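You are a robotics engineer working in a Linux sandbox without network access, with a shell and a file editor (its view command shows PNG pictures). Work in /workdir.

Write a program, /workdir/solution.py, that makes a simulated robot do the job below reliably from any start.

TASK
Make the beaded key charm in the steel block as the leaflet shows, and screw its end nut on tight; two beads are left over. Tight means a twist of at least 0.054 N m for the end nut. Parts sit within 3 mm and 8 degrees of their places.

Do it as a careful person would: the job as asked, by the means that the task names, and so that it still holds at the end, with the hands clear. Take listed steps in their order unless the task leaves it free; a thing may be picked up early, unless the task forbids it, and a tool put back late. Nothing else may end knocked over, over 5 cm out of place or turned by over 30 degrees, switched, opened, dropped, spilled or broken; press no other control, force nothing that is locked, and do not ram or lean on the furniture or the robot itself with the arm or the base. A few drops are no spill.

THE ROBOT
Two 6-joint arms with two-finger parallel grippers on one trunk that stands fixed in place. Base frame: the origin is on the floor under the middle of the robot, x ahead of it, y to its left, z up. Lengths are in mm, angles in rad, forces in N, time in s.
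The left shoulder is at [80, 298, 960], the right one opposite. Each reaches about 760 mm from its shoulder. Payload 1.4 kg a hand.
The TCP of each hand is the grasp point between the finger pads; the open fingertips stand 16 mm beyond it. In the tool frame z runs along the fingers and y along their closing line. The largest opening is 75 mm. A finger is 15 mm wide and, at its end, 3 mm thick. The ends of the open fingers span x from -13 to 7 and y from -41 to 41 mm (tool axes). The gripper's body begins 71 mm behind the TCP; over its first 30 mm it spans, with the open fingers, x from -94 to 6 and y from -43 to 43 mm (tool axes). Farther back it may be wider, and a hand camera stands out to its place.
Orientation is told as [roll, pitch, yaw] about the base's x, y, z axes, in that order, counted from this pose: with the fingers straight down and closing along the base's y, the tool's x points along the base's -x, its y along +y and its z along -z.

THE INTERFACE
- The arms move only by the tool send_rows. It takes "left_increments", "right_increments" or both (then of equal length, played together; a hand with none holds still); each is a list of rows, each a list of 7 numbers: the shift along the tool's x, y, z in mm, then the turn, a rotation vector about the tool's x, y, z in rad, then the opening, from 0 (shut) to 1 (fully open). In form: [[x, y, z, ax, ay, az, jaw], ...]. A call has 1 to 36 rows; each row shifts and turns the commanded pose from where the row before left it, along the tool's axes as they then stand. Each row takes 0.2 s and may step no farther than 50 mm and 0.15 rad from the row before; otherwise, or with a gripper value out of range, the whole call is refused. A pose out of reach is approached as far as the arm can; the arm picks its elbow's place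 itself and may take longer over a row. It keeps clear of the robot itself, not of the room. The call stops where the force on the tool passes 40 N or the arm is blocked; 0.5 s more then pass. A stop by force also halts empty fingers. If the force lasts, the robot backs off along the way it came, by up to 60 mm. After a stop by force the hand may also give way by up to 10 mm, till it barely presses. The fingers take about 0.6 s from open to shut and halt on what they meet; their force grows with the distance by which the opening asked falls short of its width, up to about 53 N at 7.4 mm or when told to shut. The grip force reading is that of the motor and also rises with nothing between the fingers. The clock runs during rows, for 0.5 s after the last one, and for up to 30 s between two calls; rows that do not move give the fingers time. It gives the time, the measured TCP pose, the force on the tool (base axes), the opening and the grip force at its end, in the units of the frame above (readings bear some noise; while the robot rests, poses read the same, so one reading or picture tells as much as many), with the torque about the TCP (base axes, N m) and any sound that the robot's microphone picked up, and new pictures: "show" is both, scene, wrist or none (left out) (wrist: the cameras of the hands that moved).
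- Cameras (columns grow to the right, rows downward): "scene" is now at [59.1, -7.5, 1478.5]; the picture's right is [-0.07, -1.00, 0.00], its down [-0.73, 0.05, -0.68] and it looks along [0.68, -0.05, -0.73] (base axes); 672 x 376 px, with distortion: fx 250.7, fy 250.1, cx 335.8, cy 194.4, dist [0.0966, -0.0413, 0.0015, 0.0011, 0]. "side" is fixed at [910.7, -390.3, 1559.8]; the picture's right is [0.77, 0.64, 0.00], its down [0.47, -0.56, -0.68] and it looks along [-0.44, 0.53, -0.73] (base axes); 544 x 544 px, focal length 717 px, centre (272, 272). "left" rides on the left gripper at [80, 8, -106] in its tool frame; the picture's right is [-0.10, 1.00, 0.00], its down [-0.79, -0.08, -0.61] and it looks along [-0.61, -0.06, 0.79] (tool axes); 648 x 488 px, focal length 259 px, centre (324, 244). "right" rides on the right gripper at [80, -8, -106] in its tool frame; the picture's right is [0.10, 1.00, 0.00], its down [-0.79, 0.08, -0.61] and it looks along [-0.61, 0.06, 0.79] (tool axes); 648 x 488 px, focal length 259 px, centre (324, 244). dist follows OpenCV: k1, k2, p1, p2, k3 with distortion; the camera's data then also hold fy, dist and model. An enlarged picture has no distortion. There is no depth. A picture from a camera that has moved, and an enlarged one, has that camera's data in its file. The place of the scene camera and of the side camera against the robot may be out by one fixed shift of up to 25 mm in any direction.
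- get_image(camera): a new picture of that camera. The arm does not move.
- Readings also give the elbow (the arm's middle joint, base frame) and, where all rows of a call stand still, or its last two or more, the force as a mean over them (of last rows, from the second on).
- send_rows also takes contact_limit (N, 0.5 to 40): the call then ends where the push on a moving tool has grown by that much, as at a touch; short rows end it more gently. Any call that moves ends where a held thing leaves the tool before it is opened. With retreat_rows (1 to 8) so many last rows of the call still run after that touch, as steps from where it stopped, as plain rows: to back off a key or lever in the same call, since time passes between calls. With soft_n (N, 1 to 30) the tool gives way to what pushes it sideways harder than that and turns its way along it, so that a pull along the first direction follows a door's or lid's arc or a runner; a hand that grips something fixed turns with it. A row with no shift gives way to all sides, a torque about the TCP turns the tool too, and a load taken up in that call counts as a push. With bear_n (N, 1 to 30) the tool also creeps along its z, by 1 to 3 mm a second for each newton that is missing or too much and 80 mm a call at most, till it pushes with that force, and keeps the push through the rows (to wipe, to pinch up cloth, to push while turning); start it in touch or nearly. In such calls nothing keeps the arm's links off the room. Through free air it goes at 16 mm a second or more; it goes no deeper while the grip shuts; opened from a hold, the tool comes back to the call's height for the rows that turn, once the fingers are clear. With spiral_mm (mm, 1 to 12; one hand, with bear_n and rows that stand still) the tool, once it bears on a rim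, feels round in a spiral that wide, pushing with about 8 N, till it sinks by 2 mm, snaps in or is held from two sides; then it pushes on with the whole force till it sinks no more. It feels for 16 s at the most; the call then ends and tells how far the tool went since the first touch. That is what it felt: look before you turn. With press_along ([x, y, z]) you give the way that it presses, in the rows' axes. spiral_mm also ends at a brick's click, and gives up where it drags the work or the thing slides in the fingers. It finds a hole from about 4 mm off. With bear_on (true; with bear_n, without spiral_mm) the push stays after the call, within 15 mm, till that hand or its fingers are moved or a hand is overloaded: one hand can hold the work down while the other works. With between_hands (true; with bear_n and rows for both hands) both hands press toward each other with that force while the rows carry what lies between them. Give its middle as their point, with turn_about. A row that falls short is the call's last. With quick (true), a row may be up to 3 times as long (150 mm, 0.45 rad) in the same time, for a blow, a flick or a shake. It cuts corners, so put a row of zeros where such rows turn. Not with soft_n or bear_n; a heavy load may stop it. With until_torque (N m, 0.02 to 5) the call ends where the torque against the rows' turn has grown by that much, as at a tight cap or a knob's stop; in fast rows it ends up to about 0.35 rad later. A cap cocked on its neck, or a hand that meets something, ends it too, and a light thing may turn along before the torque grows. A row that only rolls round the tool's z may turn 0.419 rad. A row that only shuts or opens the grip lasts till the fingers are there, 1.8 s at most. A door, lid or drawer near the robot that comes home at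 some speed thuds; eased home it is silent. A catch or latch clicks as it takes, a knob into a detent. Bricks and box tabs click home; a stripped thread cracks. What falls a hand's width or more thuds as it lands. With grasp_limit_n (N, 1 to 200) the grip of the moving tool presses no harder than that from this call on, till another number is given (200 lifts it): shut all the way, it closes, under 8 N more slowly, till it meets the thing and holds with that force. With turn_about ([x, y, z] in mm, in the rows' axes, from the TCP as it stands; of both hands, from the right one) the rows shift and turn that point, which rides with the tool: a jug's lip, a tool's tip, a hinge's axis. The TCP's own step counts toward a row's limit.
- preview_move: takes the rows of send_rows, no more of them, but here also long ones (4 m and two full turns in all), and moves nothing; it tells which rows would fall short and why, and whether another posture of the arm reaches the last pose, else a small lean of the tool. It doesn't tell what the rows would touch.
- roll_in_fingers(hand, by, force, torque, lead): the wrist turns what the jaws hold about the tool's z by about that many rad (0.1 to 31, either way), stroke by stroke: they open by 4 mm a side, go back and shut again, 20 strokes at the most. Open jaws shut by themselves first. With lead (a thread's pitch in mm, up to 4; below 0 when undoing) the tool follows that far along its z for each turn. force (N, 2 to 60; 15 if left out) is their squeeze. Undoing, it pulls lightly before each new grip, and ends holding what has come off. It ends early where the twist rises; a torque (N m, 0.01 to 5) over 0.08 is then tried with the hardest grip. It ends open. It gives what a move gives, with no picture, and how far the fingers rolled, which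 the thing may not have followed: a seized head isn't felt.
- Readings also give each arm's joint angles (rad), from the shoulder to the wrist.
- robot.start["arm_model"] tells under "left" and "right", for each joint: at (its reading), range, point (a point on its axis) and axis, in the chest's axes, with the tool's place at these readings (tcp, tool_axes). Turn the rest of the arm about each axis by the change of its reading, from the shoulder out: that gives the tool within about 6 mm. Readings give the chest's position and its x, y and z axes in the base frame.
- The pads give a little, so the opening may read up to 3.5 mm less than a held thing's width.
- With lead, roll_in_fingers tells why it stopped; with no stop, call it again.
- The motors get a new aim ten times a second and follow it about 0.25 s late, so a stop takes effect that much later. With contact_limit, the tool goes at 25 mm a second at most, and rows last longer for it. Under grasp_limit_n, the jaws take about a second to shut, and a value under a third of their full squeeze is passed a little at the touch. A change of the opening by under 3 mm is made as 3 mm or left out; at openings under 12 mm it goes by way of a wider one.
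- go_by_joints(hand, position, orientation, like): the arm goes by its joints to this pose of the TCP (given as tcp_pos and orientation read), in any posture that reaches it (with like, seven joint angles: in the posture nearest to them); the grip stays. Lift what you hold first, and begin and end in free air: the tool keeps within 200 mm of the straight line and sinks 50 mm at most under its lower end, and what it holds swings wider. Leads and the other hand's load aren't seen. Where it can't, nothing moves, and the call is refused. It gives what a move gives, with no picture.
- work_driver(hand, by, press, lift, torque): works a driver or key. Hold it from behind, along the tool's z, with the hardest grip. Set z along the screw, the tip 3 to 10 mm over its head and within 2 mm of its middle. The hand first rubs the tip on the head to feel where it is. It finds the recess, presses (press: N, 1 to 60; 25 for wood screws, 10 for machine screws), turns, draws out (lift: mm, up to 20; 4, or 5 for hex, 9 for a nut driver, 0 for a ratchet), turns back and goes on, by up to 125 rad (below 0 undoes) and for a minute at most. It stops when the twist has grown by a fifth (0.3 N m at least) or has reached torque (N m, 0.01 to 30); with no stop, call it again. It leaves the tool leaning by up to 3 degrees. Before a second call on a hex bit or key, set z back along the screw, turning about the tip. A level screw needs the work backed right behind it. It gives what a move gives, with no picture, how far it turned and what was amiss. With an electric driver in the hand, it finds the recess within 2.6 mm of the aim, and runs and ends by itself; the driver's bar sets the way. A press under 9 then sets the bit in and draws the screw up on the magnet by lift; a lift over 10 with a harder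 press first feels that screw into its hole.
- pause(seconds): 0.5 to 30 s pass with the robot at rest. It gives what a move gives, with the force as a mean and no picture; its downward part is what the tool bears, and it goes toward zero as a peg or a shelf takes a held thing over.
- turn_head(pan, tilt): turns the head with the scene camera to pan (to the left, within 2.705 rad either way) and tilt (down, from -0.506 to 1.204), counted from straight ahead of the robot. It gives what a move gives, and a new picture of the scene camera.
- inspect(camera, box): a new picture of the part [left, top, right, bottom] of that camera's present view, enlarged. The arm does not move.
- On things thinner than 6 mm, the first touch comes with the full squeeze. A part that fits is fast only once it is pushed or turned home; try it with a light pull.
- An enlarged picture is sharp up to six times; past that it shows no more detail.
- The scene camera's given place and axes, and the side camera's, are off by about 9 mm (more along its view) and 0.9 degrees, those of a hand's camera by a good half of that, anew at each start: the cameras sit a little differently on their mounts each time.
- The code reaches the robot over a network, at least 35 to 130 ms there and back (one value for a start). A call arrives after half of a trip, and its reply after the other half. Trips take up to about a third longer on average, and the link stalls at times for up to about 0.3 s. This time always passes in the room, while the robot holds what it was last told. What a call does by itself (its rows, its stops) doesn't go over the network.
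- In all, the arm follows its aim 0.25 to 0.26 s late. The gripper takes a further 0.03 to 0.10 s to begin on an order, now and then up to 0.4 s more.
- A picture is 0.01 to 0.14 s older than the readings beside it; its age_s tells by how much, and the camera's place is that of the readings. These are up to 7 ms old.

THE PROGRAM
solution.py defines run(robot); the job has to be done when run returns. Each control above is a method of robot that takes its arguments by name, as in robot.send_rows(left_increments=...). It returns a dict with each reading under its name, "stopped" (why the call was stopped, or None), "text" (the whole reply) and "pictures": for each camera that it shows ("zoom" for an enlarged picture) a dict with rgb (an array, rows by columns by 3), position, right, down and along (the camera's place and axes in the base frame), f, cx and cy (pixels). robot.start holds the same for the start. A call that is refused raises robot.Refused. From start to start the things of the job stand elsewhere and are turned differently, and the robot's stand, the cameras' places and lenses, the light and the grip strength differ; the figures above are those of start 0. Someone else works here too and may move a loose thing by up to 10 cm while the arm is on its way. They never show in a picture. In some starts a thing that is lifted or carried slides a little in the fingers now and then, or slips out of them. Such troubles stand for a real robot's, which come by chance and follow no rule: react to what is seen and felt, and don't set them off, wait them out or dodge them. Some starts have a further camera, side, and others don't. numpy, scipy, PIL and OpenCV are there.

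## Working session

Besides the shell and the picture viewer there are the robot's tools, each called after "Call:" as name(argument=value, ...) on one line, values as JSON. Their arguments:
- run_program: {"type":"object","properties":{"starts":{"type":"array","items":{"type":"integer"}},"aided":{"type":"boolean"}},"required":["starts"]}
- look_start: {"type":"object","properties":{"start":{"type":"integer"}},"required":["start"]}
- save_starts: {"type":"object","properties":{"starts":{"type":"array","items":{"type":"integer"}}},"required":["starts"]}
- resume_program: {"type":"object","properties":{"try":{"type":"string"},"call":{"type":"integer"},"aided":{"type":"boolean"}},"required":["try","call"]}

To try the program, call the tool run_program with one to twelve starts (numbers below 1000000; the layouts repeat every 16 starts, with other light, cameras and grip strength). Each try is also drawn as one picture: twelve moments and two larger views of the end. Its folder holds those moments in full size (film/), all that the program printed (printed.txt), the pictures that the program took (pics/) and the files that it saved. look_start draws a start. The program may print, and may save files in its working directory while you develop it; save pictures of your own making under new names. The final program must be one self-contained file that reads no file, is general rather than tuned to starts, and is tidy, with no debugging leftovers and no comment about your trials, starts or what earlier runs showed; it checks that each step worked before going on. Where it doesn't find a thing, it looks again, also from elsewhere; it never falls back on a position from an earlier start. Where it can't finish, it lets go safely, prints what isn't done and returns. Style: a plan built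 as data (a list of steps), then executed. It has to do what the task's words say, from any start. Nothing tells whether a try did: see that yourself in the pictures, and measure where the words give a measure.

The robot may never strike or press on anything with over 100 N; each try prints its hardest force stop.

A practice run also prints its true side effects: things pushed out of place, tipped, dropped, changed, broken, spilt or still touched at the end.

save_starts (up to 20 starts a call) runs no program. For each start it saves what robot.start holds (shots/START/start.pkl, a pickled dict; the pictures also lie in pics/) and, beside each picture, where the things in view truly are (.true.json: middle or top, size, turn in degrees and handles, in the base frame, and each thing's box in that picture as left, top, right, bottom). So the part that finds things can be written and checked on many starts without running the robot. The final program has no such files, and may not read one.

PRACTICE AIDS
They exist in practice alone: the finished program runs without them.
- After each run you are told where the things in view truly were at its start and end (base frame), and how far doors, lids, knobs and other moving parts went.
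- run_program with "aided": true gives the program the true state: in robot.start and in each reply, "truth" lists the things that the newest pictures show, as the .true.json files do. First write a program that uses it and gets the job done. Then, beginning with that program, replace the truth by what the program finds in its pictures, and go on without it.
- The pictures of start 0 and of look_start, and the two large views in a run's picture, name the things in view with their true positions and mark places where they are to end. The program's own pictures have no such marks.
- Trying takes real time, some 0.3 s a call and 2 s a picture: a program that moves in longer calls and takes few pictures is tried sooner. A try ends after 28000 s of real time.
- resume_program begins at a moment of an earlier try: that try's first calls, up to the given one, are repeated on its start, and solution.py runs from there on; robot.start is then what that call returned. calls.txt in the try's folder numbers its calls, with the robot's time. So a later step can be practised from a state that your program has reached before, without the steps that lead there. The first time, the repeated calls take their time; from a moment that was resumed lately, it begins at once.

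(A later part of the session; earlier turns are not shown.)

Call:
run_program(starts=[648,649,650,651,652,653,654,655,656,657,658,659], aided=false)

```text
start 648: the program ran to its end; ended at 924 s after 654 calls; force stops 0; side effects: none; picture: runs/052_start648/film.png
truly, at the start (base frame, mm): charm bar middle [477.0, -72.0, 810.0], turned -90.0 degrees; brass spacer bead middle [488.0, 254.0, 751.0], turned 49.0 degrees; round birch bead middle [366.0, 232.0, 755.0], turned 92.0 degrees; teal faceted bead middle [385.0, -22.0, 748.0], turned -149.0 degrees; white disc bead middle [421.0, 209.0, 751.0], turned 111.0 degrees; round red bead middle [538.0, 294.0, 748.0], turned -39.0 degrees; walnut barrel bead middle [371.0, 316.0, 756.0], turned -16.0 degrees; brass spacer bead middle [434.0, -202.0, 745.0], turned 103.0 degrees; end nut middle [368.0, -112.0, 747.0], turned 45.0 degrees; bead board middle [429.0, 261.0, 743.0], turned -87.0 degrees; round blue bead middle [467.0, 211.0, 754.0], turned -87.0 degrees; yellow faceted bead middle [412.0, -114.0, 753.0], turned -90.0 degrees; slotted steel block middle [462.0, 68.0, 754.0], turned -90.0 degrees; bar board middle [442.0, -112.0, 748.0], turned -90.0 degrees
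truly, at the end (base frame, mm): charm bar middle [462.0, 68.0, 817.0], turned -92.0 degrees; brass spacer bead middle [462.0, 68.0, 867.0], turned 52.0 degrees; round birch bead middle [462.0, 68.0, 790.0], turned -13.0 degrees; teal faceted bead middle [462.0, 68.0, 807.0], turned 161.0 degrees; white disc bead middle [462.0, 68.0, 821.0], turned 133.0 degrees; round red bead middle [462.0, 68.0, 835.0], turned -119.0 degrees; walnut barrel bead middle [462.0, 68.0, 852.0], turned 164.0 degrees; brass spacer bead middle [462.0, 67.0, 776.0], turned 63.0 degrees; end nut middle [462.0, 68.0, 881.0], turned -13.0 degrees; bead board middle [429.0, 261.0, 743.0], turned -87.0 degrees; round blue bead middle [467.0, 211.0, 754.0], turned -87.0 degrees; yellow faceted bead middle [411.0, -114.0, 753.0], turned -90.0 degrees; bar board middle [441.0, -112.0, 748.0], turned -90.0 degrees
thread the walnut barrel bead: the walnut barrel bead does not go in its place
The charm is made and its nut is tight.

start 649: the program ran to its end; ended at 1052 s after 707 calls; force stops 0; side effects: none; picture: runs/052_start649/film.png
truly, at the start (base frame, mm): charm bar middle [527.0, -122.0, 810.0], turned -90.0 degrees; brass spacer bead middle [528.0, 198.0, 751.0], turned -90.0 degrees; round birch bead middle [386.0, 240.0, 749.0], turned -91.0 degrees; teal faceted bead middle [460.0, -118.0, 754.0], turned 86.0 degrees; white disc bead middle [429.0, 156.0, 751.0], turned 85.0 degrees; round red bead middle [569.0, 287.0, 748.0], turned 103.0 degrees; walnut barrel bead middle [475.0, 272.0, 756.0], turned 73.0 degrees; brass spacer bead middle [423.0, -247.0, 745.0], turned 90.0 degrees; end nut middle [571.0, -86.0, 747.0], turned 98.0 degrees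; bead board middle [492.0, 198.0, 743.0], turned -90.0 degrees; round blue bead middle [528.0, 146.0, 754.0], turned -90.0 degrees; slotted steel block middle [512.0, 18.0, 754.0], turned -90.0 degrees; yellow faceted bead middle [462.0, -164.0, 753.0], turned -90.0 degrees; bar board middle [492.0, -162.0, 748.0], turned -90.0 degrees
truly, at the end (base frame, mm): charm bar middle [512.0, 18.0, 817.0], turned -90.0 degrees; brass spacer bead middle [511.0, 18.0, 867.0], turned 173.0 degrees; round birch bead middle [511.0, 18.0, 790.0], turned 137.0 degrees; teal faceted bead middle [511.0, 18.0, 807.0], turned 30.0 degrees; white disc bead middle [511.0, 18.0, 821.0], turned 116.0 degrees; round red bead middle [511.0, 18.0, 835.0], turned 19.0 degrees; walnut barrel bead middle [511.0, 18.0, 852.0], turned 91.0 degrees; brass spacer bead middle [511.0, 18.0, 776.0], turned 73.0 degrees; end nut middle [512.0, 18.0, 881.0], turned 116.0 degrees; yellow faceted bead middle [461.0, -164.0, 753.0], turned -90.0 degrees; bead board middle [492.0, 198.0, 743.0], turned -90.0 degrees
thread the walnut barrel bead: the walnut barrel bead does not go in its place
start the end nut: the hands do not agree on the place for the end nut
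The charm is made and its nut is tight.

start 650: the program ran to its end; ended at 870 s after 594 calls; force stops 0; side effects: none; picture: runs/052_start650/film.png
truly, at the start (base frame, mm): charm bar middle [477.0, -122.0, 810.0], turned -90.0 degrees; brass spacer bead middle [465.0, 222.0, 751.0], turned 165.0 degrees; round birch bead middle [327.0, 177.0, 749.0], turned -29.0 degrees; teal faceted bead middle [406.0, -65.0, 750.0], turned -179.0 degrees; white disc bead middle [399.0, 139.0, 751.0], turned 177.0 degrees; round red bead middle [526.0, 315.0, 748.0], turned -20.0 degrees; walnut barrel bead middle [424.0, 236.0, 756.0], turned 87.0 degrees; brass spacer bead middle [395.0, -248.0, 745.0], turned 149.0 degrees; end nut middle [504.0, -77.0, 747.0], turned -87.0 degrees; bead board middle [452.0, 207.0, 743.0], turned -87.0 degrees; round blue bead middle [491.0, 157.0, 754.0], turned -87.0 degrees; slotted steel block middle [462.0, 18.0, 754.0], turned -90.0 degrees; yellow faceted bead middle [412.0, -164.0, 753.0], turned -90.0 degrees; bar board middle [442.0, -162.0, 748.0], turned -90.0 degrees
truly, at the end (base frame, mm): charm bar middle [462.0, 18.0, 817.0], turned -92.0 degrees; brass spacer bead middle [462.0, 18.0, 776.0], turned -167.0 degrees; round birch bead middle [461.0, 18.0, 790.0], turned -153.0 degrees; teal faceted bead middle [461.0, 18.0, 807.0], turned -137.0 degrees; white disc bead middle [461.0, 18.0, 821.0], turned -140.0 degrees; round red bead middle [462.0, 18.0, 835.0], turned -91.0 degrees; walnut barrel bead middle [461.0, 18.0, 852.0], turned 116.0 degrees; brass spacer bead middle [461.0, 18.0, 867.0], turned 120.0 degrees; end nut middle [462.0, 18.0, 881.0], turned -100.0 degrees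; yellow faceted bead middle [411.0, -165.0, 753.0], turned -90.0 degrees; bead board middle [452.0, 207.0, 743.0], turned -87.0 degrees; bar board middle [441.0, -163.0, 748.0], turned -90.0 degrees
The charm is made and its nut is tight.

start 651: the program ran to its end; ended at 687 s after 508 calls; force stops 0; side effects: none; picture: runs/052_start651/film.png
truly, at the start (base frame, mm): charm bar middle [577.0, -22.0, 810.0], turned -90.0 degrees; brass spacer bead middle [531.0, 315.0, 751.0], turned 45.0 degrees; round birch bead middle [463.0, 341.0, 755.0], turned -171.0 degrees; teal faceted bead middle [505.0, 24.0, 750.0], turned -150.0 degrees; white disc bead middle [506.0, 221.0, 750.0], turned 136.0 degrees; round red bead middle [549.0, 408.0, 748.0], turned -2.0 degrees; walnut barrel bead middle [464.0, 385.0, 750.0], turned -43.0 degrees; brass spacer bead middle [491.0, -100.0, 751.0], turned -64.0 degrees; end nut middle [527.0, -110.0, 753.0], turned 161.0 degrees; yellow faceted bead middle [512.0, -64.0, 753.0], turned -90.0 degrees
truly, at the end (base frame, mm): charm bar middle [562.0, 118.0, 817.0], turned -90.0 degrees; brass spacer bead middle [562.0, 117.0, 776.0], turned 54.0 degrees; round birch bead middle [562.0, 118.0, 790.0], turned 130.0 degrees; teal faceted bead middle [505.0, 24.0, 750.0], turned -150.0 degrees; white disc bead middle [506.0, 221.0, 750.0], turned 136.0 degrees; round red bead middle [549.0, 408.0, 748.0], turned -2.0 degrees; walnut barrel bead middle [464.0, 385.0, 750.0], turned -43.0 degrees; brass spacer bead middle [490.0, -102.0, 751.0], turned -64.0 degrees; end nut middle [526.0, -112.0, 753.0], turned 161.0 degrees; bead board middle [525.0, 302.0, 743.0], turned -87.0 degrees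; round blue bead middle [564.0, 252.0, 754.0], turned -87.0 degrees
thread the teal faceted bead: the fingers missed the teal faceted bead
thread the teal faceted bead: the fingers missed the teal faceted bead
thread the teal faceted bead: the fingers missed the teal faceted bead
thread the teal faceted bead: the fingers missed the teal faceted bead
thread the teal faceted bead: the teal faceted bead is not to be found
thread the teal faceted bead: the fingers missed the teal faceted bead
thread the teal faceted bead: the fingers missed the teal faceted bead
thread the teal faceted bead: the fingers missed the teal faceted bead
thread the teal faceted bead: the fingers missed the teal faceted bead
thread the teal faceted bead: the fingers missed the teal faceted bead
thread the teal faceted bead: the teal faceted bead is not to be found
thread the teal faceted bead: the fingers missed the teal faceted bead
Not done: thread the teal faceted bead; thread the white disc bead; thread the round red bead; thread the walnut barrel bead; thread the brass spacer bead; start the end nut; screw the end nut tight; take the hands away

start 652: the program ran to its end; ended at 857 s after 603 calls; force stops 0; side effects: none; picture: runs/052_start652/film.png
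truly, at the start (base frame, mm): charm bar middle [527.0, -72.0, 810.0], turned -90.0 degrees; brass spacer bead middle [543.0, 230.0, 751.0], turned -128.0 degrees; round birch bead middle [469.0, 240.0, 755.0], turned -81.0 degrees; teal faceted bead middle [409.0, -96.0, 750.0], turned -84.0 degrees; white disc bead middle [487.0, 167.0, 749.0], turned -48.0 degrees; round red bead middle [585.0, 300.0, 748.0], turned 165.0 degrees; walnut barrel bead middle [487.0, 336.0, 750.0], turned 161.0 degrees; brass spacer bead middle [417.0, -173.0, 748.0], turned 93.0 degrees; end nut middle [572.0, -196.0, 747.0], turned -70.0 degrees; bead board middle [492.0, 248.0, 743.0], turned -90.0 degrees; yellow faceted bead middle [462.0, -114.0, 753.0], turned -90.0 degrees; bar board middle [492.0, -112.0, 748.0], turned -90.0 degrees
truly, at the end (base frame, mm): charm bar middle [512.0, 68.0, 817.0], turned -92.0 degrees; brass spacer bead middle [511.0, 68.0, 776.0], turned -99.0 degrees; round birch bead middle [512.0, 68.0, 790.0], turned -150.0 degrees; teal faceted bead middle [511.0, 68.0, 807.0], turned -101.0 degrees; white disc bead middle [512.0, 68.0, 821.0], turned -30.0 degrees; round red bead middle [512.0, 68.0, 835.0], turned 101.0 degrees; walnut barrel bead middle [512.0, 68.0, 852.0], turned 17.0 degrees; brass spacer bead middle [512.0, 68.0, 867.0], turned 153.0 degrees; end nut middle [512.0, 68.0, 881.0], turned 42.0 degrees; bead board middle [492.0, 248.0, 743.0], turned -90.0 degrees; yellow faceted bead middle [462.0, -110.0, 753.0], turned -92.0 degrees; round blue bead middle [528.0, 196.0, 754.0], turned -90.0 degrees
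The charm is made and its nut is tight.

start 653: the program ran to its end; ended at 889 s after 615 calls; force stops 0; side effects: none; picture: runs/052_start653/film.png
truly, at the start (base frame, mm): charm bar middle [477.0, -22.0, 810.0], turned -90.0 degrees; brass spacer bead middle [520.0, 330.0, 751.0], turned -72.0 degrees; round birch bead middle [459.0, 312.0, 755.0], turned -112.0 degrees; teal faceted bead middle [387.0, 9.0, 754.0], turned -91.0 degrees; white disc bead middle [440.0, 221.0, 750.0], turned -152.0 degrees; round red bead middle [534.0, 416.0, 748.0], turned 45.0 degrees; walnut barrel bead middle [405.0, 396.0, 748.0], turned 174.0 degrees; brass spacer bead middle [396.0, -151.0, 745.0], turned 172.0 degrees; end nut middle [514.0, -142.0, 747.0], turned 154.0 degrees; bead board middle [457.0, 301.0, 743.0], turned -92.0 degrees; round blue bead middle [492.0, 248.0, 754.0], turned -92.0 degrees; slotted steel block middle [462.0, 118.0, 754.0], turned -90.0 degrees; yellow faceted bead middle [412.0, -64.0, 753.0], turned -90.0 degrees; bar board middle [442.0, -62.0, 748.0], turned -90.0 degrees; leaflet middle [686.0, 97.0, 873.0], turned -79.0 degrees
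truly, at the end (base frame, mm): charm bar middle [462.0, 118.0, 817.0], turned -89.0 degrees; brass spacer bead middle [461.0, 119.0, 867.0], turned -75.0 degrees; round birch bead middle [461.0, 118.0, 790.0], turned -177.0 degrees; teal faceted bead middle [462.0, 119.0, 807.0], turned -59.0 degrees; white disc bead middle [461.0, 118.0, 821.0], turned -119.0 degrees; round red bead middle [462.0, 119.0, 835.0], turned -30.0 degrees; walnut barrel bead middle [462.0, 119.0, 852.0], turned 12.0 degrees; brass spacer bead middle [462.0, 118.0, 776.0], turned 153.0 degrees; end nut middle [462.0, 118.0, 881.0], turned -77.0 degrees; bead board middle [457.0, 301.0, 743.0], turned -92.0 degrees; round blue bead middle [491.0, 248.0, 754.0], turned -92.0 degrees; yellow faceted bead middle [410.0, -65.0, 753.0], turned -90.0 degrees; bar board middle [440.0, -63.0, 748.0], turned -90.0 degrees
start the end nut: the hands do not agree on the place for the end nut
The charm is made and its nut is tight.

start 654: the program ran to its end; ended at 939 s after 677 calls; force stops 0; side effects: none; picture: runs/052_start654/film.png
truly, at the start (base frame, mm): charm bar middle [593.0, -121.0, 810.0], turned -95.0 degrees; brass spacer bead middle [559.0, 206.0, 751.0], turned -89.0 degrees; round birch bead middle [469.0, 183.0, 755.0], turned 18.0 degrees; teal faceted bead middle [505.0, -60.0, 750.0], turned 162.0 degrees; white disc bead middle [515.0, 155.0, 751.0], turned 68.0 degrees; round red bead middle [569.0, 313.0, 748.0], turned -110.0 degrees; walnut barrel bead middle [492.0, 257.0, 756.0], turned -89.0 degrees; brass spacer bead middle [521.0, -207.0, 751.0], turned -95.0 degrees; end nut middle [559.0, -233.0, 753.0], turned 160.0 degrees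; bead board middle [523.0, 205.0, 743.0], turned -89.0 degrees; yellow faceted bead middle [525.0, -158.0, 753.0], turned -95.0 degrees
truly, at the end (base frame, mm): charm bar middle [562.0, 18.0, 817.0], turned -92.0 degrees; brass spacer bead middle [562.0, 18.0, 867.0], turned -146.0 degrees; round birch bead middle [561.0, 17.0, 790.0], turned -30.0 degrees; teal faceted bead middle [562.0, 18.0, 807.0], turned -76.0 degrees; white disc bead middle [562.0, 18.0, 821.0], turned 116.0 degrees; round red bead middle [562.0, 18.0, 835.0], turned 175.0 degrees; walnut barrel bead middle [562.0, 18.0, 852.0], turned -115.0 degrees; brass spacer bead middle [561.0, 18.0, 776.0], turned -117.0 degrees; end nut middle [562.0, 18.0, 881.0], turned 128.0 degrees; bead board middle [523.0, 205.0, 743.0], turned -89.0 degrees
start the end nut: the end nut has slipped from the fingers
start the end nut: the end nut has slipped from the fingers
The charm is made and its nut is tight.

start 655: the program ran to its end; ended at 871 s after 596 calls; force stops 0; side effects: none; picture: runs/052_start655/film.png
truly, at the start (base frame, mm): charm bar middle [505.0, -169.0, 810.0], turned -92.0 degrees; brass spacer bead middle [452.0, 143.0, 751.0], turned 166.0 degrees; round birch bead middle [409.0, 130.0, 755.0], turned 74.0 degrees; teal faceted bead middle [366.0, -172.0, 748.0], turned 11.0 degrees; white disc bead middle [432.0, 81.0, 751.0], turned 135.0 degrees; round red bead middle [548.0, 245.0, 748.0], turned -33.0 degrees; walnut barrel bead middle [412.0, 200.0, 756.0], turned -90.0 degrees; brass spacer bead middle [436.0, -258.0, 751.0], turned -92.0 degrees; end nut middle [374.0, -280.0, 747.0], turned 166.0 degrees; yellow faceted bead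 middle [438.0, -208.0, 753.0], turned -92.0 degrees; bar board middle [468.0, -207.0, 748.0], turned -92.0 degrees; slotted steel block middle [462.0, -32.0, 754.0], turned -90.0 degrees; round blue bead middle [478.0, 96.0, 754.0], turned -90.0 degrees; bead board middle [442.0, 148.0, 743.0], turned -90.0 degrees; leaflet middle [696.0, -57.0, 873.0], turned -104.0 degrees
truly, at the end (base frame, mm): charm bar middle [462.0, -32.0, 817.0], turned -92.0 degrees; brass spacer bead middle [462.0, -32.0, 776.0], turned -179.0 degrees; round birch bead middle [462.0, -32.0, 790.0], turned 1.0 degrees; teal faceted bead middle [462.0, -32.0, 807.0], turned -52.0 degrees; white disc bead middle [462.0, -32.0, 821.0], turned 150.0 degrees; round red bead middle [462.0, -32.0, 835.0], turned -109.0 degrees; walnut barrel bead middle [462.0, -32.0, 852.0], turned -73.0 degrees; brass spacer bead middle [462.0, -32.0, 867.0], turned -123.0 degrees; end nut middle [462.0, -32.0, 881.0], turned 175.0 degrees; yellow faceted bead middle [438.0, -208.0, 753.0], turned -92.0 degrees; bar board middle [468.0, -207.0, 748.0], turned -92.0 degrees; bead board middle [442.0, 148.0, 743.0], turned -90.0 degrees
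The charm is made and its nut is tight.

start 656: the program ran to its end; ended at 860 s after 568 calls; force stops 0; side effects: none; picture: runs/052_start656/film.png
truly, at the start (base frame, mm): charm bar middle [527.0, -72.0, 810.0], turned -90.0 degrees; brass spacer bead middle [572.0, 245.0, 745.0], turned -70.0 degrees; round birch bead middle [424.0, 258.0, 755.0], turned -161.0 degrees; teal faceted bead middle [459.0, -79.0, 754.0], turned 12.0 degrees; white disc bead middle [484.0, 171.0, 751.0], turned 65.0 degrees; round red bead middle [590.0, 339.0, 748.0], turned 45.0 degrees; walnut barrel bead middle [449.0, 294.0, 756.0], turned -85.0 degrees; brass spacer bead middle [504.0, -184.0, 751.0], turned -23.0 degrees; end nut middle [527.0, -29.0, 747.0], turned 108.0 degrees; bead board middle [484.0, 245.0, 743.0], turned -85.0 degrees; round blue bead middle [524.0, 196.0, 754.0], turned -85.0 degrees; slotted steel block middle [512.0, 68.0, 754.0], turned -90.0 degrees; yellow faceted bead middle [462.0, -114.0, 753.0], turned -90.0 degrees; bar board middle [492.0, -112.0, 748.0], turned -90.0 degrees
truly, at the end (base frame, mm): charm bar middle [512.0, 68.0, 817.0], turned -89.0 degrees; brass spacer bead middle [512.0, 68.0, 867.0], turned -43.0 degrees; round birch bead middle [511.0, 68.0, 790.0], turned 118.0 degrees; teal faceted bead middle [512.0, 68.0, 807.0], turned -24.0 degrees; white disc bead middle [512.0, 68.0, 821.0], turned 83.0 degrees; round red bead middle [512.0, 68.0, 835.0], turned -19.0 degrees; walnut barrel bead middle [512.0, 68.0, 852.0], turned -58.0 degrees; brass spacer bead middle [511.0, 68.0, 776.0], turned -57.0 degrees; end nut middle [512.0, 68.0, 881.0], turned 76.0 degrees; bead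 board middle [484.0, 245.0, 743.0], turned -85.0 degrees; yellow faceted bead middle [461.0, -115.0, 753.0], turned -90.0 degrees; round blue bead middle [524.0, 196.0, 754.0], turned -85.0 degrees
The charm is made and its nut is tight.

start 657: the program ran to its end; ended at 966 s after 702 calls; force stops 0; side effects: none; picture: runs/052_start657/film.png
truly, at the start (base frame, mm): charm bar middle [581.0, -176.0, 810.0], turned -95.0 degrees; brass spacer bead middle [605.0, 148.0, 751.0], turned -98.0 degrees; round birch bead middle [556.0, 187.0, 755.0], turned 19.0 degrees; teal faceted bead middle [517.0, -158.0, 754.0], turned -95.0 degrees; white disc bead middle [506.0, 135.0, 750.0], turned -143.0 degrees; round red bead middle [616.0, 203.0, 754.0], turned -13.0 degrees; walnut barrel bead middle [468.0, 233.0, 750.0], turned -50.0 degrees; brass spacer bead middle [508.0, -262.0, 751.0], turned -95.0 degrees; end nut middle [552.0, -281.0, 753.0], turned 150.0 degrees; yellow faceted bead middle [512.0, -212.0, 753.0], turned -95.0 degrees; bar board middle [542.0, -213.0, 748.0], turned -95.0 degrees
truly, at the end (base frame, mm): charm bar middle [562.0, -32.0, 817.0], turned -92.0 degrees; brass spacer bead middle [562.0, -32.0, 867.0], turned 139.0 degrees; round birch bead middle [563.0, -32.0, 790.0], turned 40.0 degrees; teal faceted bead middle [562.0, -33.0, 807.0], turned -136.0 degrees; white disc bead middle [562.0, -32.0, 821.0], turned 148.0 degrees; round red bead middle [562.0, -33.0, 835.0], turned -120.0 degrees; walnut barrel bead middle [562.0, -32.0, 852.0], turned -134.0 degrees; brass spacer bead middle [562.0, -32.0, 776.0], turned -110.0 degrees; end nut middle [562.0, -32.0, 881.0], turned -65.0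 degrees; yellow faceted bead middle [512.0, -212.0, 753.0], turned -95.0 degrees
thread the round birch bead: the fingers missed the round birch bead
The charm is made and its nut is tight.

start 658: the program ran to its end; ended at 941 s after 643 calls; force stops 0; side effects: none; picture: runs/052_start658/film.png
truly, at the start (base frame, mm): charm bar middle [574.0, -121.0, 810.0], turned -93.0 degrees; brass spacer bead middle [564.0, 202.0, 751.0], turned 44.0 degrees; round birch bead middle [468.0, 222.0, 755.0], turned -80.0 degrees; teal faceted bead middle [460.0, -133.0, 750.0], turned 18.0 degrees; white disc bead middle [507.0, 171.0, 751.0], turned -135.0 degrees; round red bead middle [596.0, 263.0, 748.0], turned 94.0 degrees; walnut barrel bead middle [472.0, 251.0, 756.0], turned -81.0 degrees; brass spacer bead middle [489.0, -238.0, 748.0], turned -36.0 degrees; end nut middle [547.0, -260.0, 747.0], turned -8.0 degrees; yellow faceted bead middle [507.0, -160.0, 753.0], turned -93.0 degrees; bar board middle [537.0, -160.0, 748.0], turned -93.0 degrees
truly, at the end (base frame, mm): charm bar middle [562.0, 18.0, 817.0], turned -92.0 degrees; brass spacer bead middle [562.0, 18.0, 776.0], turned 62.0 degrees; round birch bead middle [562.0, 19.0, 790.0], turned 167.0 degrees; teal faceted bead middle [562.0, 19.0, 807.0], turned -93.0 degrees; white disc bead middle [562.0, 18.0, 821.0], turned 159.0 degrees; round red bead middle [562.0, 18.0, 835.0], turned 44.0 degrees; walnut barrel bead middle [562.0, 18.0, 852.0], turned -74.0 degrees; brass spacer bead middle [562.0, 18.0, 867.0], turned 119.0 degrees; end nut middle [562.0, 18.0, 881.0], turned 169.0 degrees; bead board middle [509.0, 204.0, 743.0], turned -81.0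 degrees
thread the white disc bead: the white disc bead is not where it was seen
The charm is made and its nut is tight.

start 659: the program ran to its end; ended at 859 s after 607 calls; force stops 0; side effects: none; picture: runs/052_start659/film.png
truly, at the start (base frame, mm): charm bar middle [477.0, -172.0, 810.0], turned -90.0 degrees; brass spacer bead middle [467.0, 157.0, 751.0], turned -163.0 degrees; round birch bead middle [362.0, 172.0, 749.0], turned 108.0 degrees; teal faceted bead middle [361.0, -179.0, 748.0], turned 47.0 degrees; white disc bead middle [400.0, 66.0, 749.0], turned -178.0 degrees; round red bead middle [529.0, 234.0, 748.0], turned -146.0 degrees; walnut barrel bead middle [393.0, 246.0, 748.0], turned -178.0 degrees; brass spacer bead middle [378.0, -258.0, 751.0], turned 113.0 degrees; end nut middle [472.0, -311.0, 747.0], turned -70.0 degrees; bead board middle [442.0, 148.0, 743.0], turned -90.0 degrees; yellow faceted bead middle [412.0, -214.0, 753.0], turned -90.0 degrees; round blue bead middle [478.0, 96.0, 754.0], turned -90.0 degrees; bar board middle [442.0, -212.0, 748.0], turned -90.0 degrees; slotted steel block middle [462.0, -32.0, 754.0], turned -90.0 degrees; leaflet middle [664.0, -58.0, 873.0], turned -85.0 degrees
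truly, at the end (base frame, mm): charm bar middle [462.0, -32.0, 817.0], turned -92.0 degrees; brass spacer bead middle [462.0, -33.0, 867.0], turned -141.0 degrees; round birch bead middle [462.0, -33.0, 790.0], turned 41.0 degrees; teal faceted bead middle [462.0, -33.0, 807.0], turned 119.0 degrees; white disc bead middle [462.0, -33.0, 821.0], turned -163.0 degrees; round red bead middle [462.0, -33.0, 835.0], turned 151.0 degrees; walnut barrel bead middle [462.0, -33.0, 852.0], turned 8.0 degrees; brass spacer bead middle [462.0, -32.0, 776.0], turned 89.0 degrees; end nut middle [462.0, -32.0, 881.0], turned 172.0 degrees; yellow faceted bead middle [411.0, -214.0, 753.0], turned -90.0 degrees; bar board middle [441.0, -212.0, 748.0], turned -90.0 degrees; bead board middle [442.0, 148.0, 743.0], turned -90.0 degrees
The charm is made and its nut is tight.
```

```bash
cd /workdir && cp solution.py dev/solution_052.py && ls runs/052_start651 | head; ls runs/052_start651/pics | wc -l; sed -n 1,5p runs/052_start651/calls.txt | cut -c1-200; wc -l runs/052_start651/calls.txt; cat tools/pic.py
```

```text
calls.txt
film
film.png
pics
printed.txt
solution.py
424
1 2.2 s send_rows
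2 3.6 s send_rows
3 4.8 s turn_head
4 4.9 s inspect
5 5.8 s inspect
508 runs/052_start651/calls.txt
import sys,glob,cv2,numpy as np
# pic.py cols width RUN:call,call  -> view/a.png (pictures that inspect calls gave)
cols,w=int(sys.argv[1]),int(sys.argv[2]); ims=[]
for a in sys.argv[3:]:
    run,calls=a.split(':'); ins=[int(l.split()[0]) for l in open(f'/workdir/runs/{run}/calls.txt') if 'inspect' in l]
    files=sorted(glob.glob(f'/workdir/runs/{run}/pics/*_zoom.png'),key=lambda f:int(f.split('/')[-1].split('_')[0]))
    for c in map(int,calls.split(',')):
        im=cv2.imread(files[ins.index(c)]); im=cv2.resize(im,(w,w*3//4),interpolation=cv2.INTER_AREA); cv2.putText(im,f'{run[-7:]} {c}',(3,14),0,.5,(0,255,255),1); ims.append(im)
while len(ims)%cols: ims.append(0*ims[0])
cv2.imwrite('/workdir/view/a.png',np.vstack([np.hstack(ims[i:i+cols]) for i in range(0,len(ims),cols)]))
```

View /workdir/runs/052_start651/film.png

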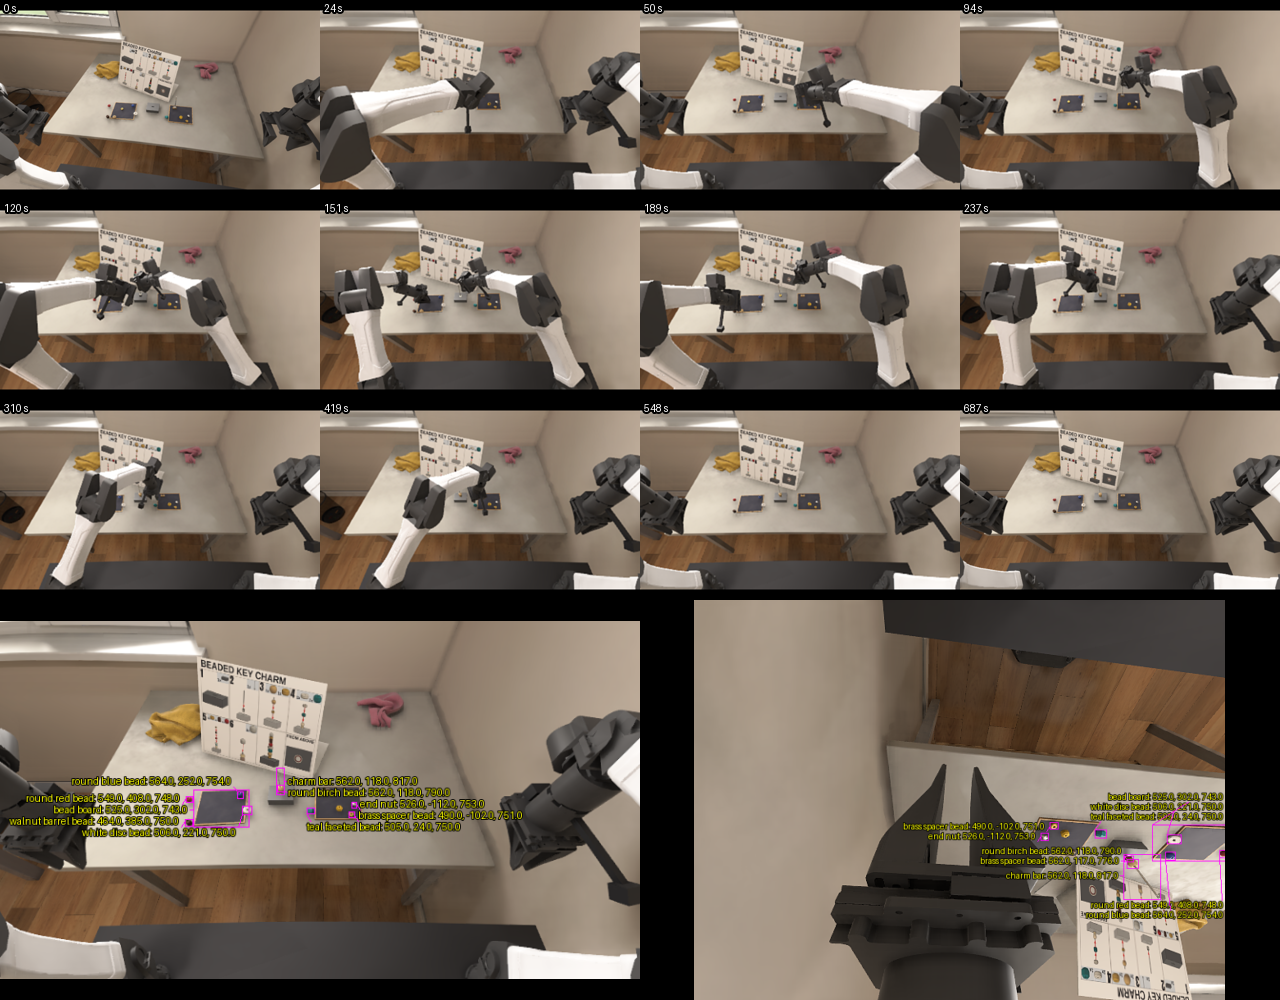

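```bash
cd /workdir && awk '{printf "%s:%s:%s ", $1,$2,substr($4,1,4)}' runs/052_start651/calls.txt | fold -w 200 | sed -n 8,40p
```

```text
paus 107:144.4:send 108:145.2:send 109:146.0:send 110:146.8:send 111:147.6:send 112:148.4:send 113:149.2:send 114:151.2:send 115:152.4:send 116:157.4:send 117:160.5:send 118:161.6:paus 119:165.8:send 
120:166.9:paus 121:168.0:paus 122:168.1:insp 123:168.2:insp 124:169.4:send 125:170.2:send 126:171.3:paus 127:171.4:insp 128:171.5:insp 129:172.6:send 130:173.4:send 131:174.2:send 132:175.1:send 133:1
75.9:send 134:176.8:send 135:177.9:paus 136:177.9:insp 137:178.1:insp 138:179.1:send 139:179.8:send 140:180.7:send 141:181.4:send 142:182.2:send 143:183.5:send 144:184.7:send 145:184.8:insp 146:187.8:
send 147:188.9:paus 148:189.0:insp 149:191.8:send 150:192.9:paus 151:193.0:insp 152:195.7:send 153:196.8:paus 154:196.9:insp 155:198.4:send 156:199.5:paus 157:200.3:send 158:201.1:send 159:201.9:send 
160:202.7:send 161:203.5:send 162:204.3:send 163:205.2:send 164:207.2:send 165:208.9:send 166:211.8:send 167:212.9:paus 168:213.9:send 169:215.0:paus 170:216.1:paus 171:216.2:insp 172:216.3:insp 173:2
17.6:send 174:218.4:send 175:219.5:paus 176:219.6:insp 177:219.7:insp 178:220.8:send 179:221.7:send 180:222.5:send 181:223.3:send 182:224.1:send 183:225.2:paus 184:225.2:insp 185:225.4:insp 186:226.4:
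send 187:227.2:send 188:228.0:send 189:228.8:send 190:229.6:send 191:230.4:send 192:231.6:send 193:232.8:send 194:232.9:insp 195:237.2:send 196:241.5:send 197:242.6:paus 198:242.7:insp 199:245.3:send 
200:246.4:paus 201:246.5:insp 202:248.4:send 203:249.4:paus 204:250.2:send 205:251.1:send 206:251.8:send 207:252.7:send 208:253.5:send 209:254.4:send 210:255.6:send 211:260.5:send 212:260.6:insp 213:2
61.5:insp 214:261.6:insp 215:261.7:insp 216:261.8:insp 217:261.9:insp 218:262.0:insp 219:274.0:send 220:275.1:paus 221:275.2:insp 222:278.0:send 223:279.1:paus 224:279.2:insp 225:281.1:send 226:282.2:
paus 227:283.0:send 228:283.8:send 229:284.6:send 230:285.4:send 231:286.2:send 232:287.2:send 233:288.4:send 234:293.2:send 235:293.3:insp 236:294.2:insp 237:294.4:insp 238:294.5:insp 239:294.6:insp 
240:294.7:insp 241:294.8:insp 242:305.7:send 243:306.8:paus 244:306.9:insp 245:309.8:send 246:310.9:paus 247:310.9:insp 248:312.9:send 249:314.0:paus 250:314.8:send 251:315.6:send 252:316.4:send 253:3
17.2:send 254:318.0:send 255:319.0:send 256:320.2:send 257:325.1:send 258:325.2:insp 259:326.2:insp 260:326.3:insp 261:326.4:insp 262:326.5:insp 263:326.6:insp 264:326.7:insp 265:339.1:send 266:340.2:
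paus 267:340.3:insp 268:343.1:send 269:344.2:paus 270:344.3:insp 271:346.4:send 272:347.5:paus 273:348.3:send 274:349.1:send 275:349.9:send 276:350.9:send 277:351.7:send 278:352.7:send 279:353.9:send 
280:358.8:send 281:358.9:insp 282:359.8:insp 283:359.9:insp 284:360.0:insp 285:360.1:insp 286:360.2:insp 287:360.3:insp 288:367.9:insp 289:368.9:insp 290:369.0:insp 291:369.1:insp 292:369.3:insp 293:3
69.4:insp 294:369.4:insp 295:369.6:insp 296:369.6:insp 297:369.8:insp 298:369.9:insp 299:370.0:insp 300:370.1:insp 301:370.2:insp 302:370.3:insp 303:370.4:insp 304:370.5:insp 305:373.7:send 306:374.8:
paus 307:374.9:insp 308:378.4:send 309:382.2:send 310:383.3:paus 311:383.4:insp 312:387.4:send 313:405.2:insp 314:406.1:insp 315:406.1:insp 316:406.2:insp 317:406.3:insp 318:406.4:insp 319:406.5:insp 
320:418.7:send 321:419.8:paus 322:419.9:insp 323:422.6:send 324:423.7:paus 325:423.9:insp 326:425.8:send 327:426.9:paus 328:427.7:send 329:428.5:send 330:429.3:send 331:430.1:send 332:430.9:send 333:4
31.9:send 334:433.1:send 335:438.0:send 336:438.1:insp 337:439.2:insp 338:439.2:insp 339:439.3:insp 340:439.4:insp 341:439.6:insp 342:439.7:insp 343:452.3:send 344:453.4:paus 345:453.5:insp 346:456.3:
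send 347:457.4:paus 348:457.5:insp 349:459.5:send 350:460.6:paus 351:461.4:send 352:462.2:send 353:463.0:send 354:463.9:send 355:464.7:send 356:465.7:send 357:466.9:send 358:471.7:send 359:471.8:insp 
360:472.9:insp 361:473.0:insp 362:473.1:insp 363:473.2:insp 364:473.3:insp 365:473.4:insp 366:485.8:send 367:486.8:paus 368:486.9:insp 369:489.7:send 370:490.8:paus 371:490.9:insp 372:492.8:send 373:4
93.9:paus 374:494.6:send 375:495.5:send 376:496.4:send 377:497.3:send 378:498.1:send 379:499.1:send 380:500.2:send 381:505.1:send 382:505.2:insp 383:506.1:insp 384:506.2:insp 385:506.3:insp 386:506.4:
insp 387:506.5:insp 388:506.6:insp 389:518.3:send 390:519.4:paus 391:519.5:insp 392:522.1:send 393:523.2:paus 394:523.3:insp 395:525.3:send 396:526.4:paus 397:527.1:send 398:528.0:send 399:528.8:send 
400:529.5:send 401:530.4:send 402:531.4:send 403:532.4:send 404:533.6:send 405:538.4:send 406:538.5:insp 407:539.5:insp 408:539.6:insp 409:539.7:insp 410:539.8:insp 411:539.9:insp 412:540.0:insp 413:5
47.5:insp 414:548.5:insp 415:548.6:insp 416:548.7:insp 417:548.8:insp 418:548.9:insp 419:549.0:insp 420:549.1:insp 421:549.2:insp 422:549.3:insp 423:549.4:insp 424:549.5:insp 425:549.6:insp 426:549.7:
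insp 427:549.8:insp 428:549.9:insp 429:550.0:insp 430:553.2:send 431:554.3:paus 432:554.4:insp 433:557.9:send 434:561.7:send 435:562.8:paus 436:562.9:insp 437:567.1:send 438:589.4:send 439:590.5:paus 
440:590.6:insp 441:593.4:send 442:594.4:paus 443:594.5:insp 444:596.5:send 445:597.5:paus 446:598.3:send 447:599.3:send 448:600.2:send 449:601.0:send 450:601.9:send 451:602.9:send 452:604.1:send 453:6
08.9:send 454:609.0:insp 455:610.0:insp 456:610.0:insp 457:610.1:insp 458:610.2:insp 459:610.4:insp 460:610.5:insp 461:618.1:insp 462:619.2:insp 463:619.3:insp 464:619.4:insp 465:619.5:insp 466:619.6:
insp 467:619.7:insp 468:619.8:insp 469:619.9:insp 470:620.0:insp 471:620.1:insp 472:620.2:insp 473:620.3:insp 474:620.4:insp 475:620.5:insp 476:620.6:insp 477:620.7:insp 478:624.0:send 479:625.0:paus 
480:625.1:insp 481:628.6:send 482:632.4:send 483:633.5:paus 484:633.6:insp 485:637.6:send 486:655.1:insp 487:655.9:insp 488:656.0:insp 489:656.1:insp 490:656.2:insp 491:656.3:insp 492:656.4:insp 493:6
67.8:send 494:668.9:paus 495:669.0:insp 496:671.7:send 497:672.8:paus 498:672.9:insp 499:674.9:send 500:675.9:paus 501:676.7:send 502:677.5:send 503:678.3:send 504:679.1:send 505:679.9:send 506:680.9:
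send 507:682.1:send 508:687.0:send 
```

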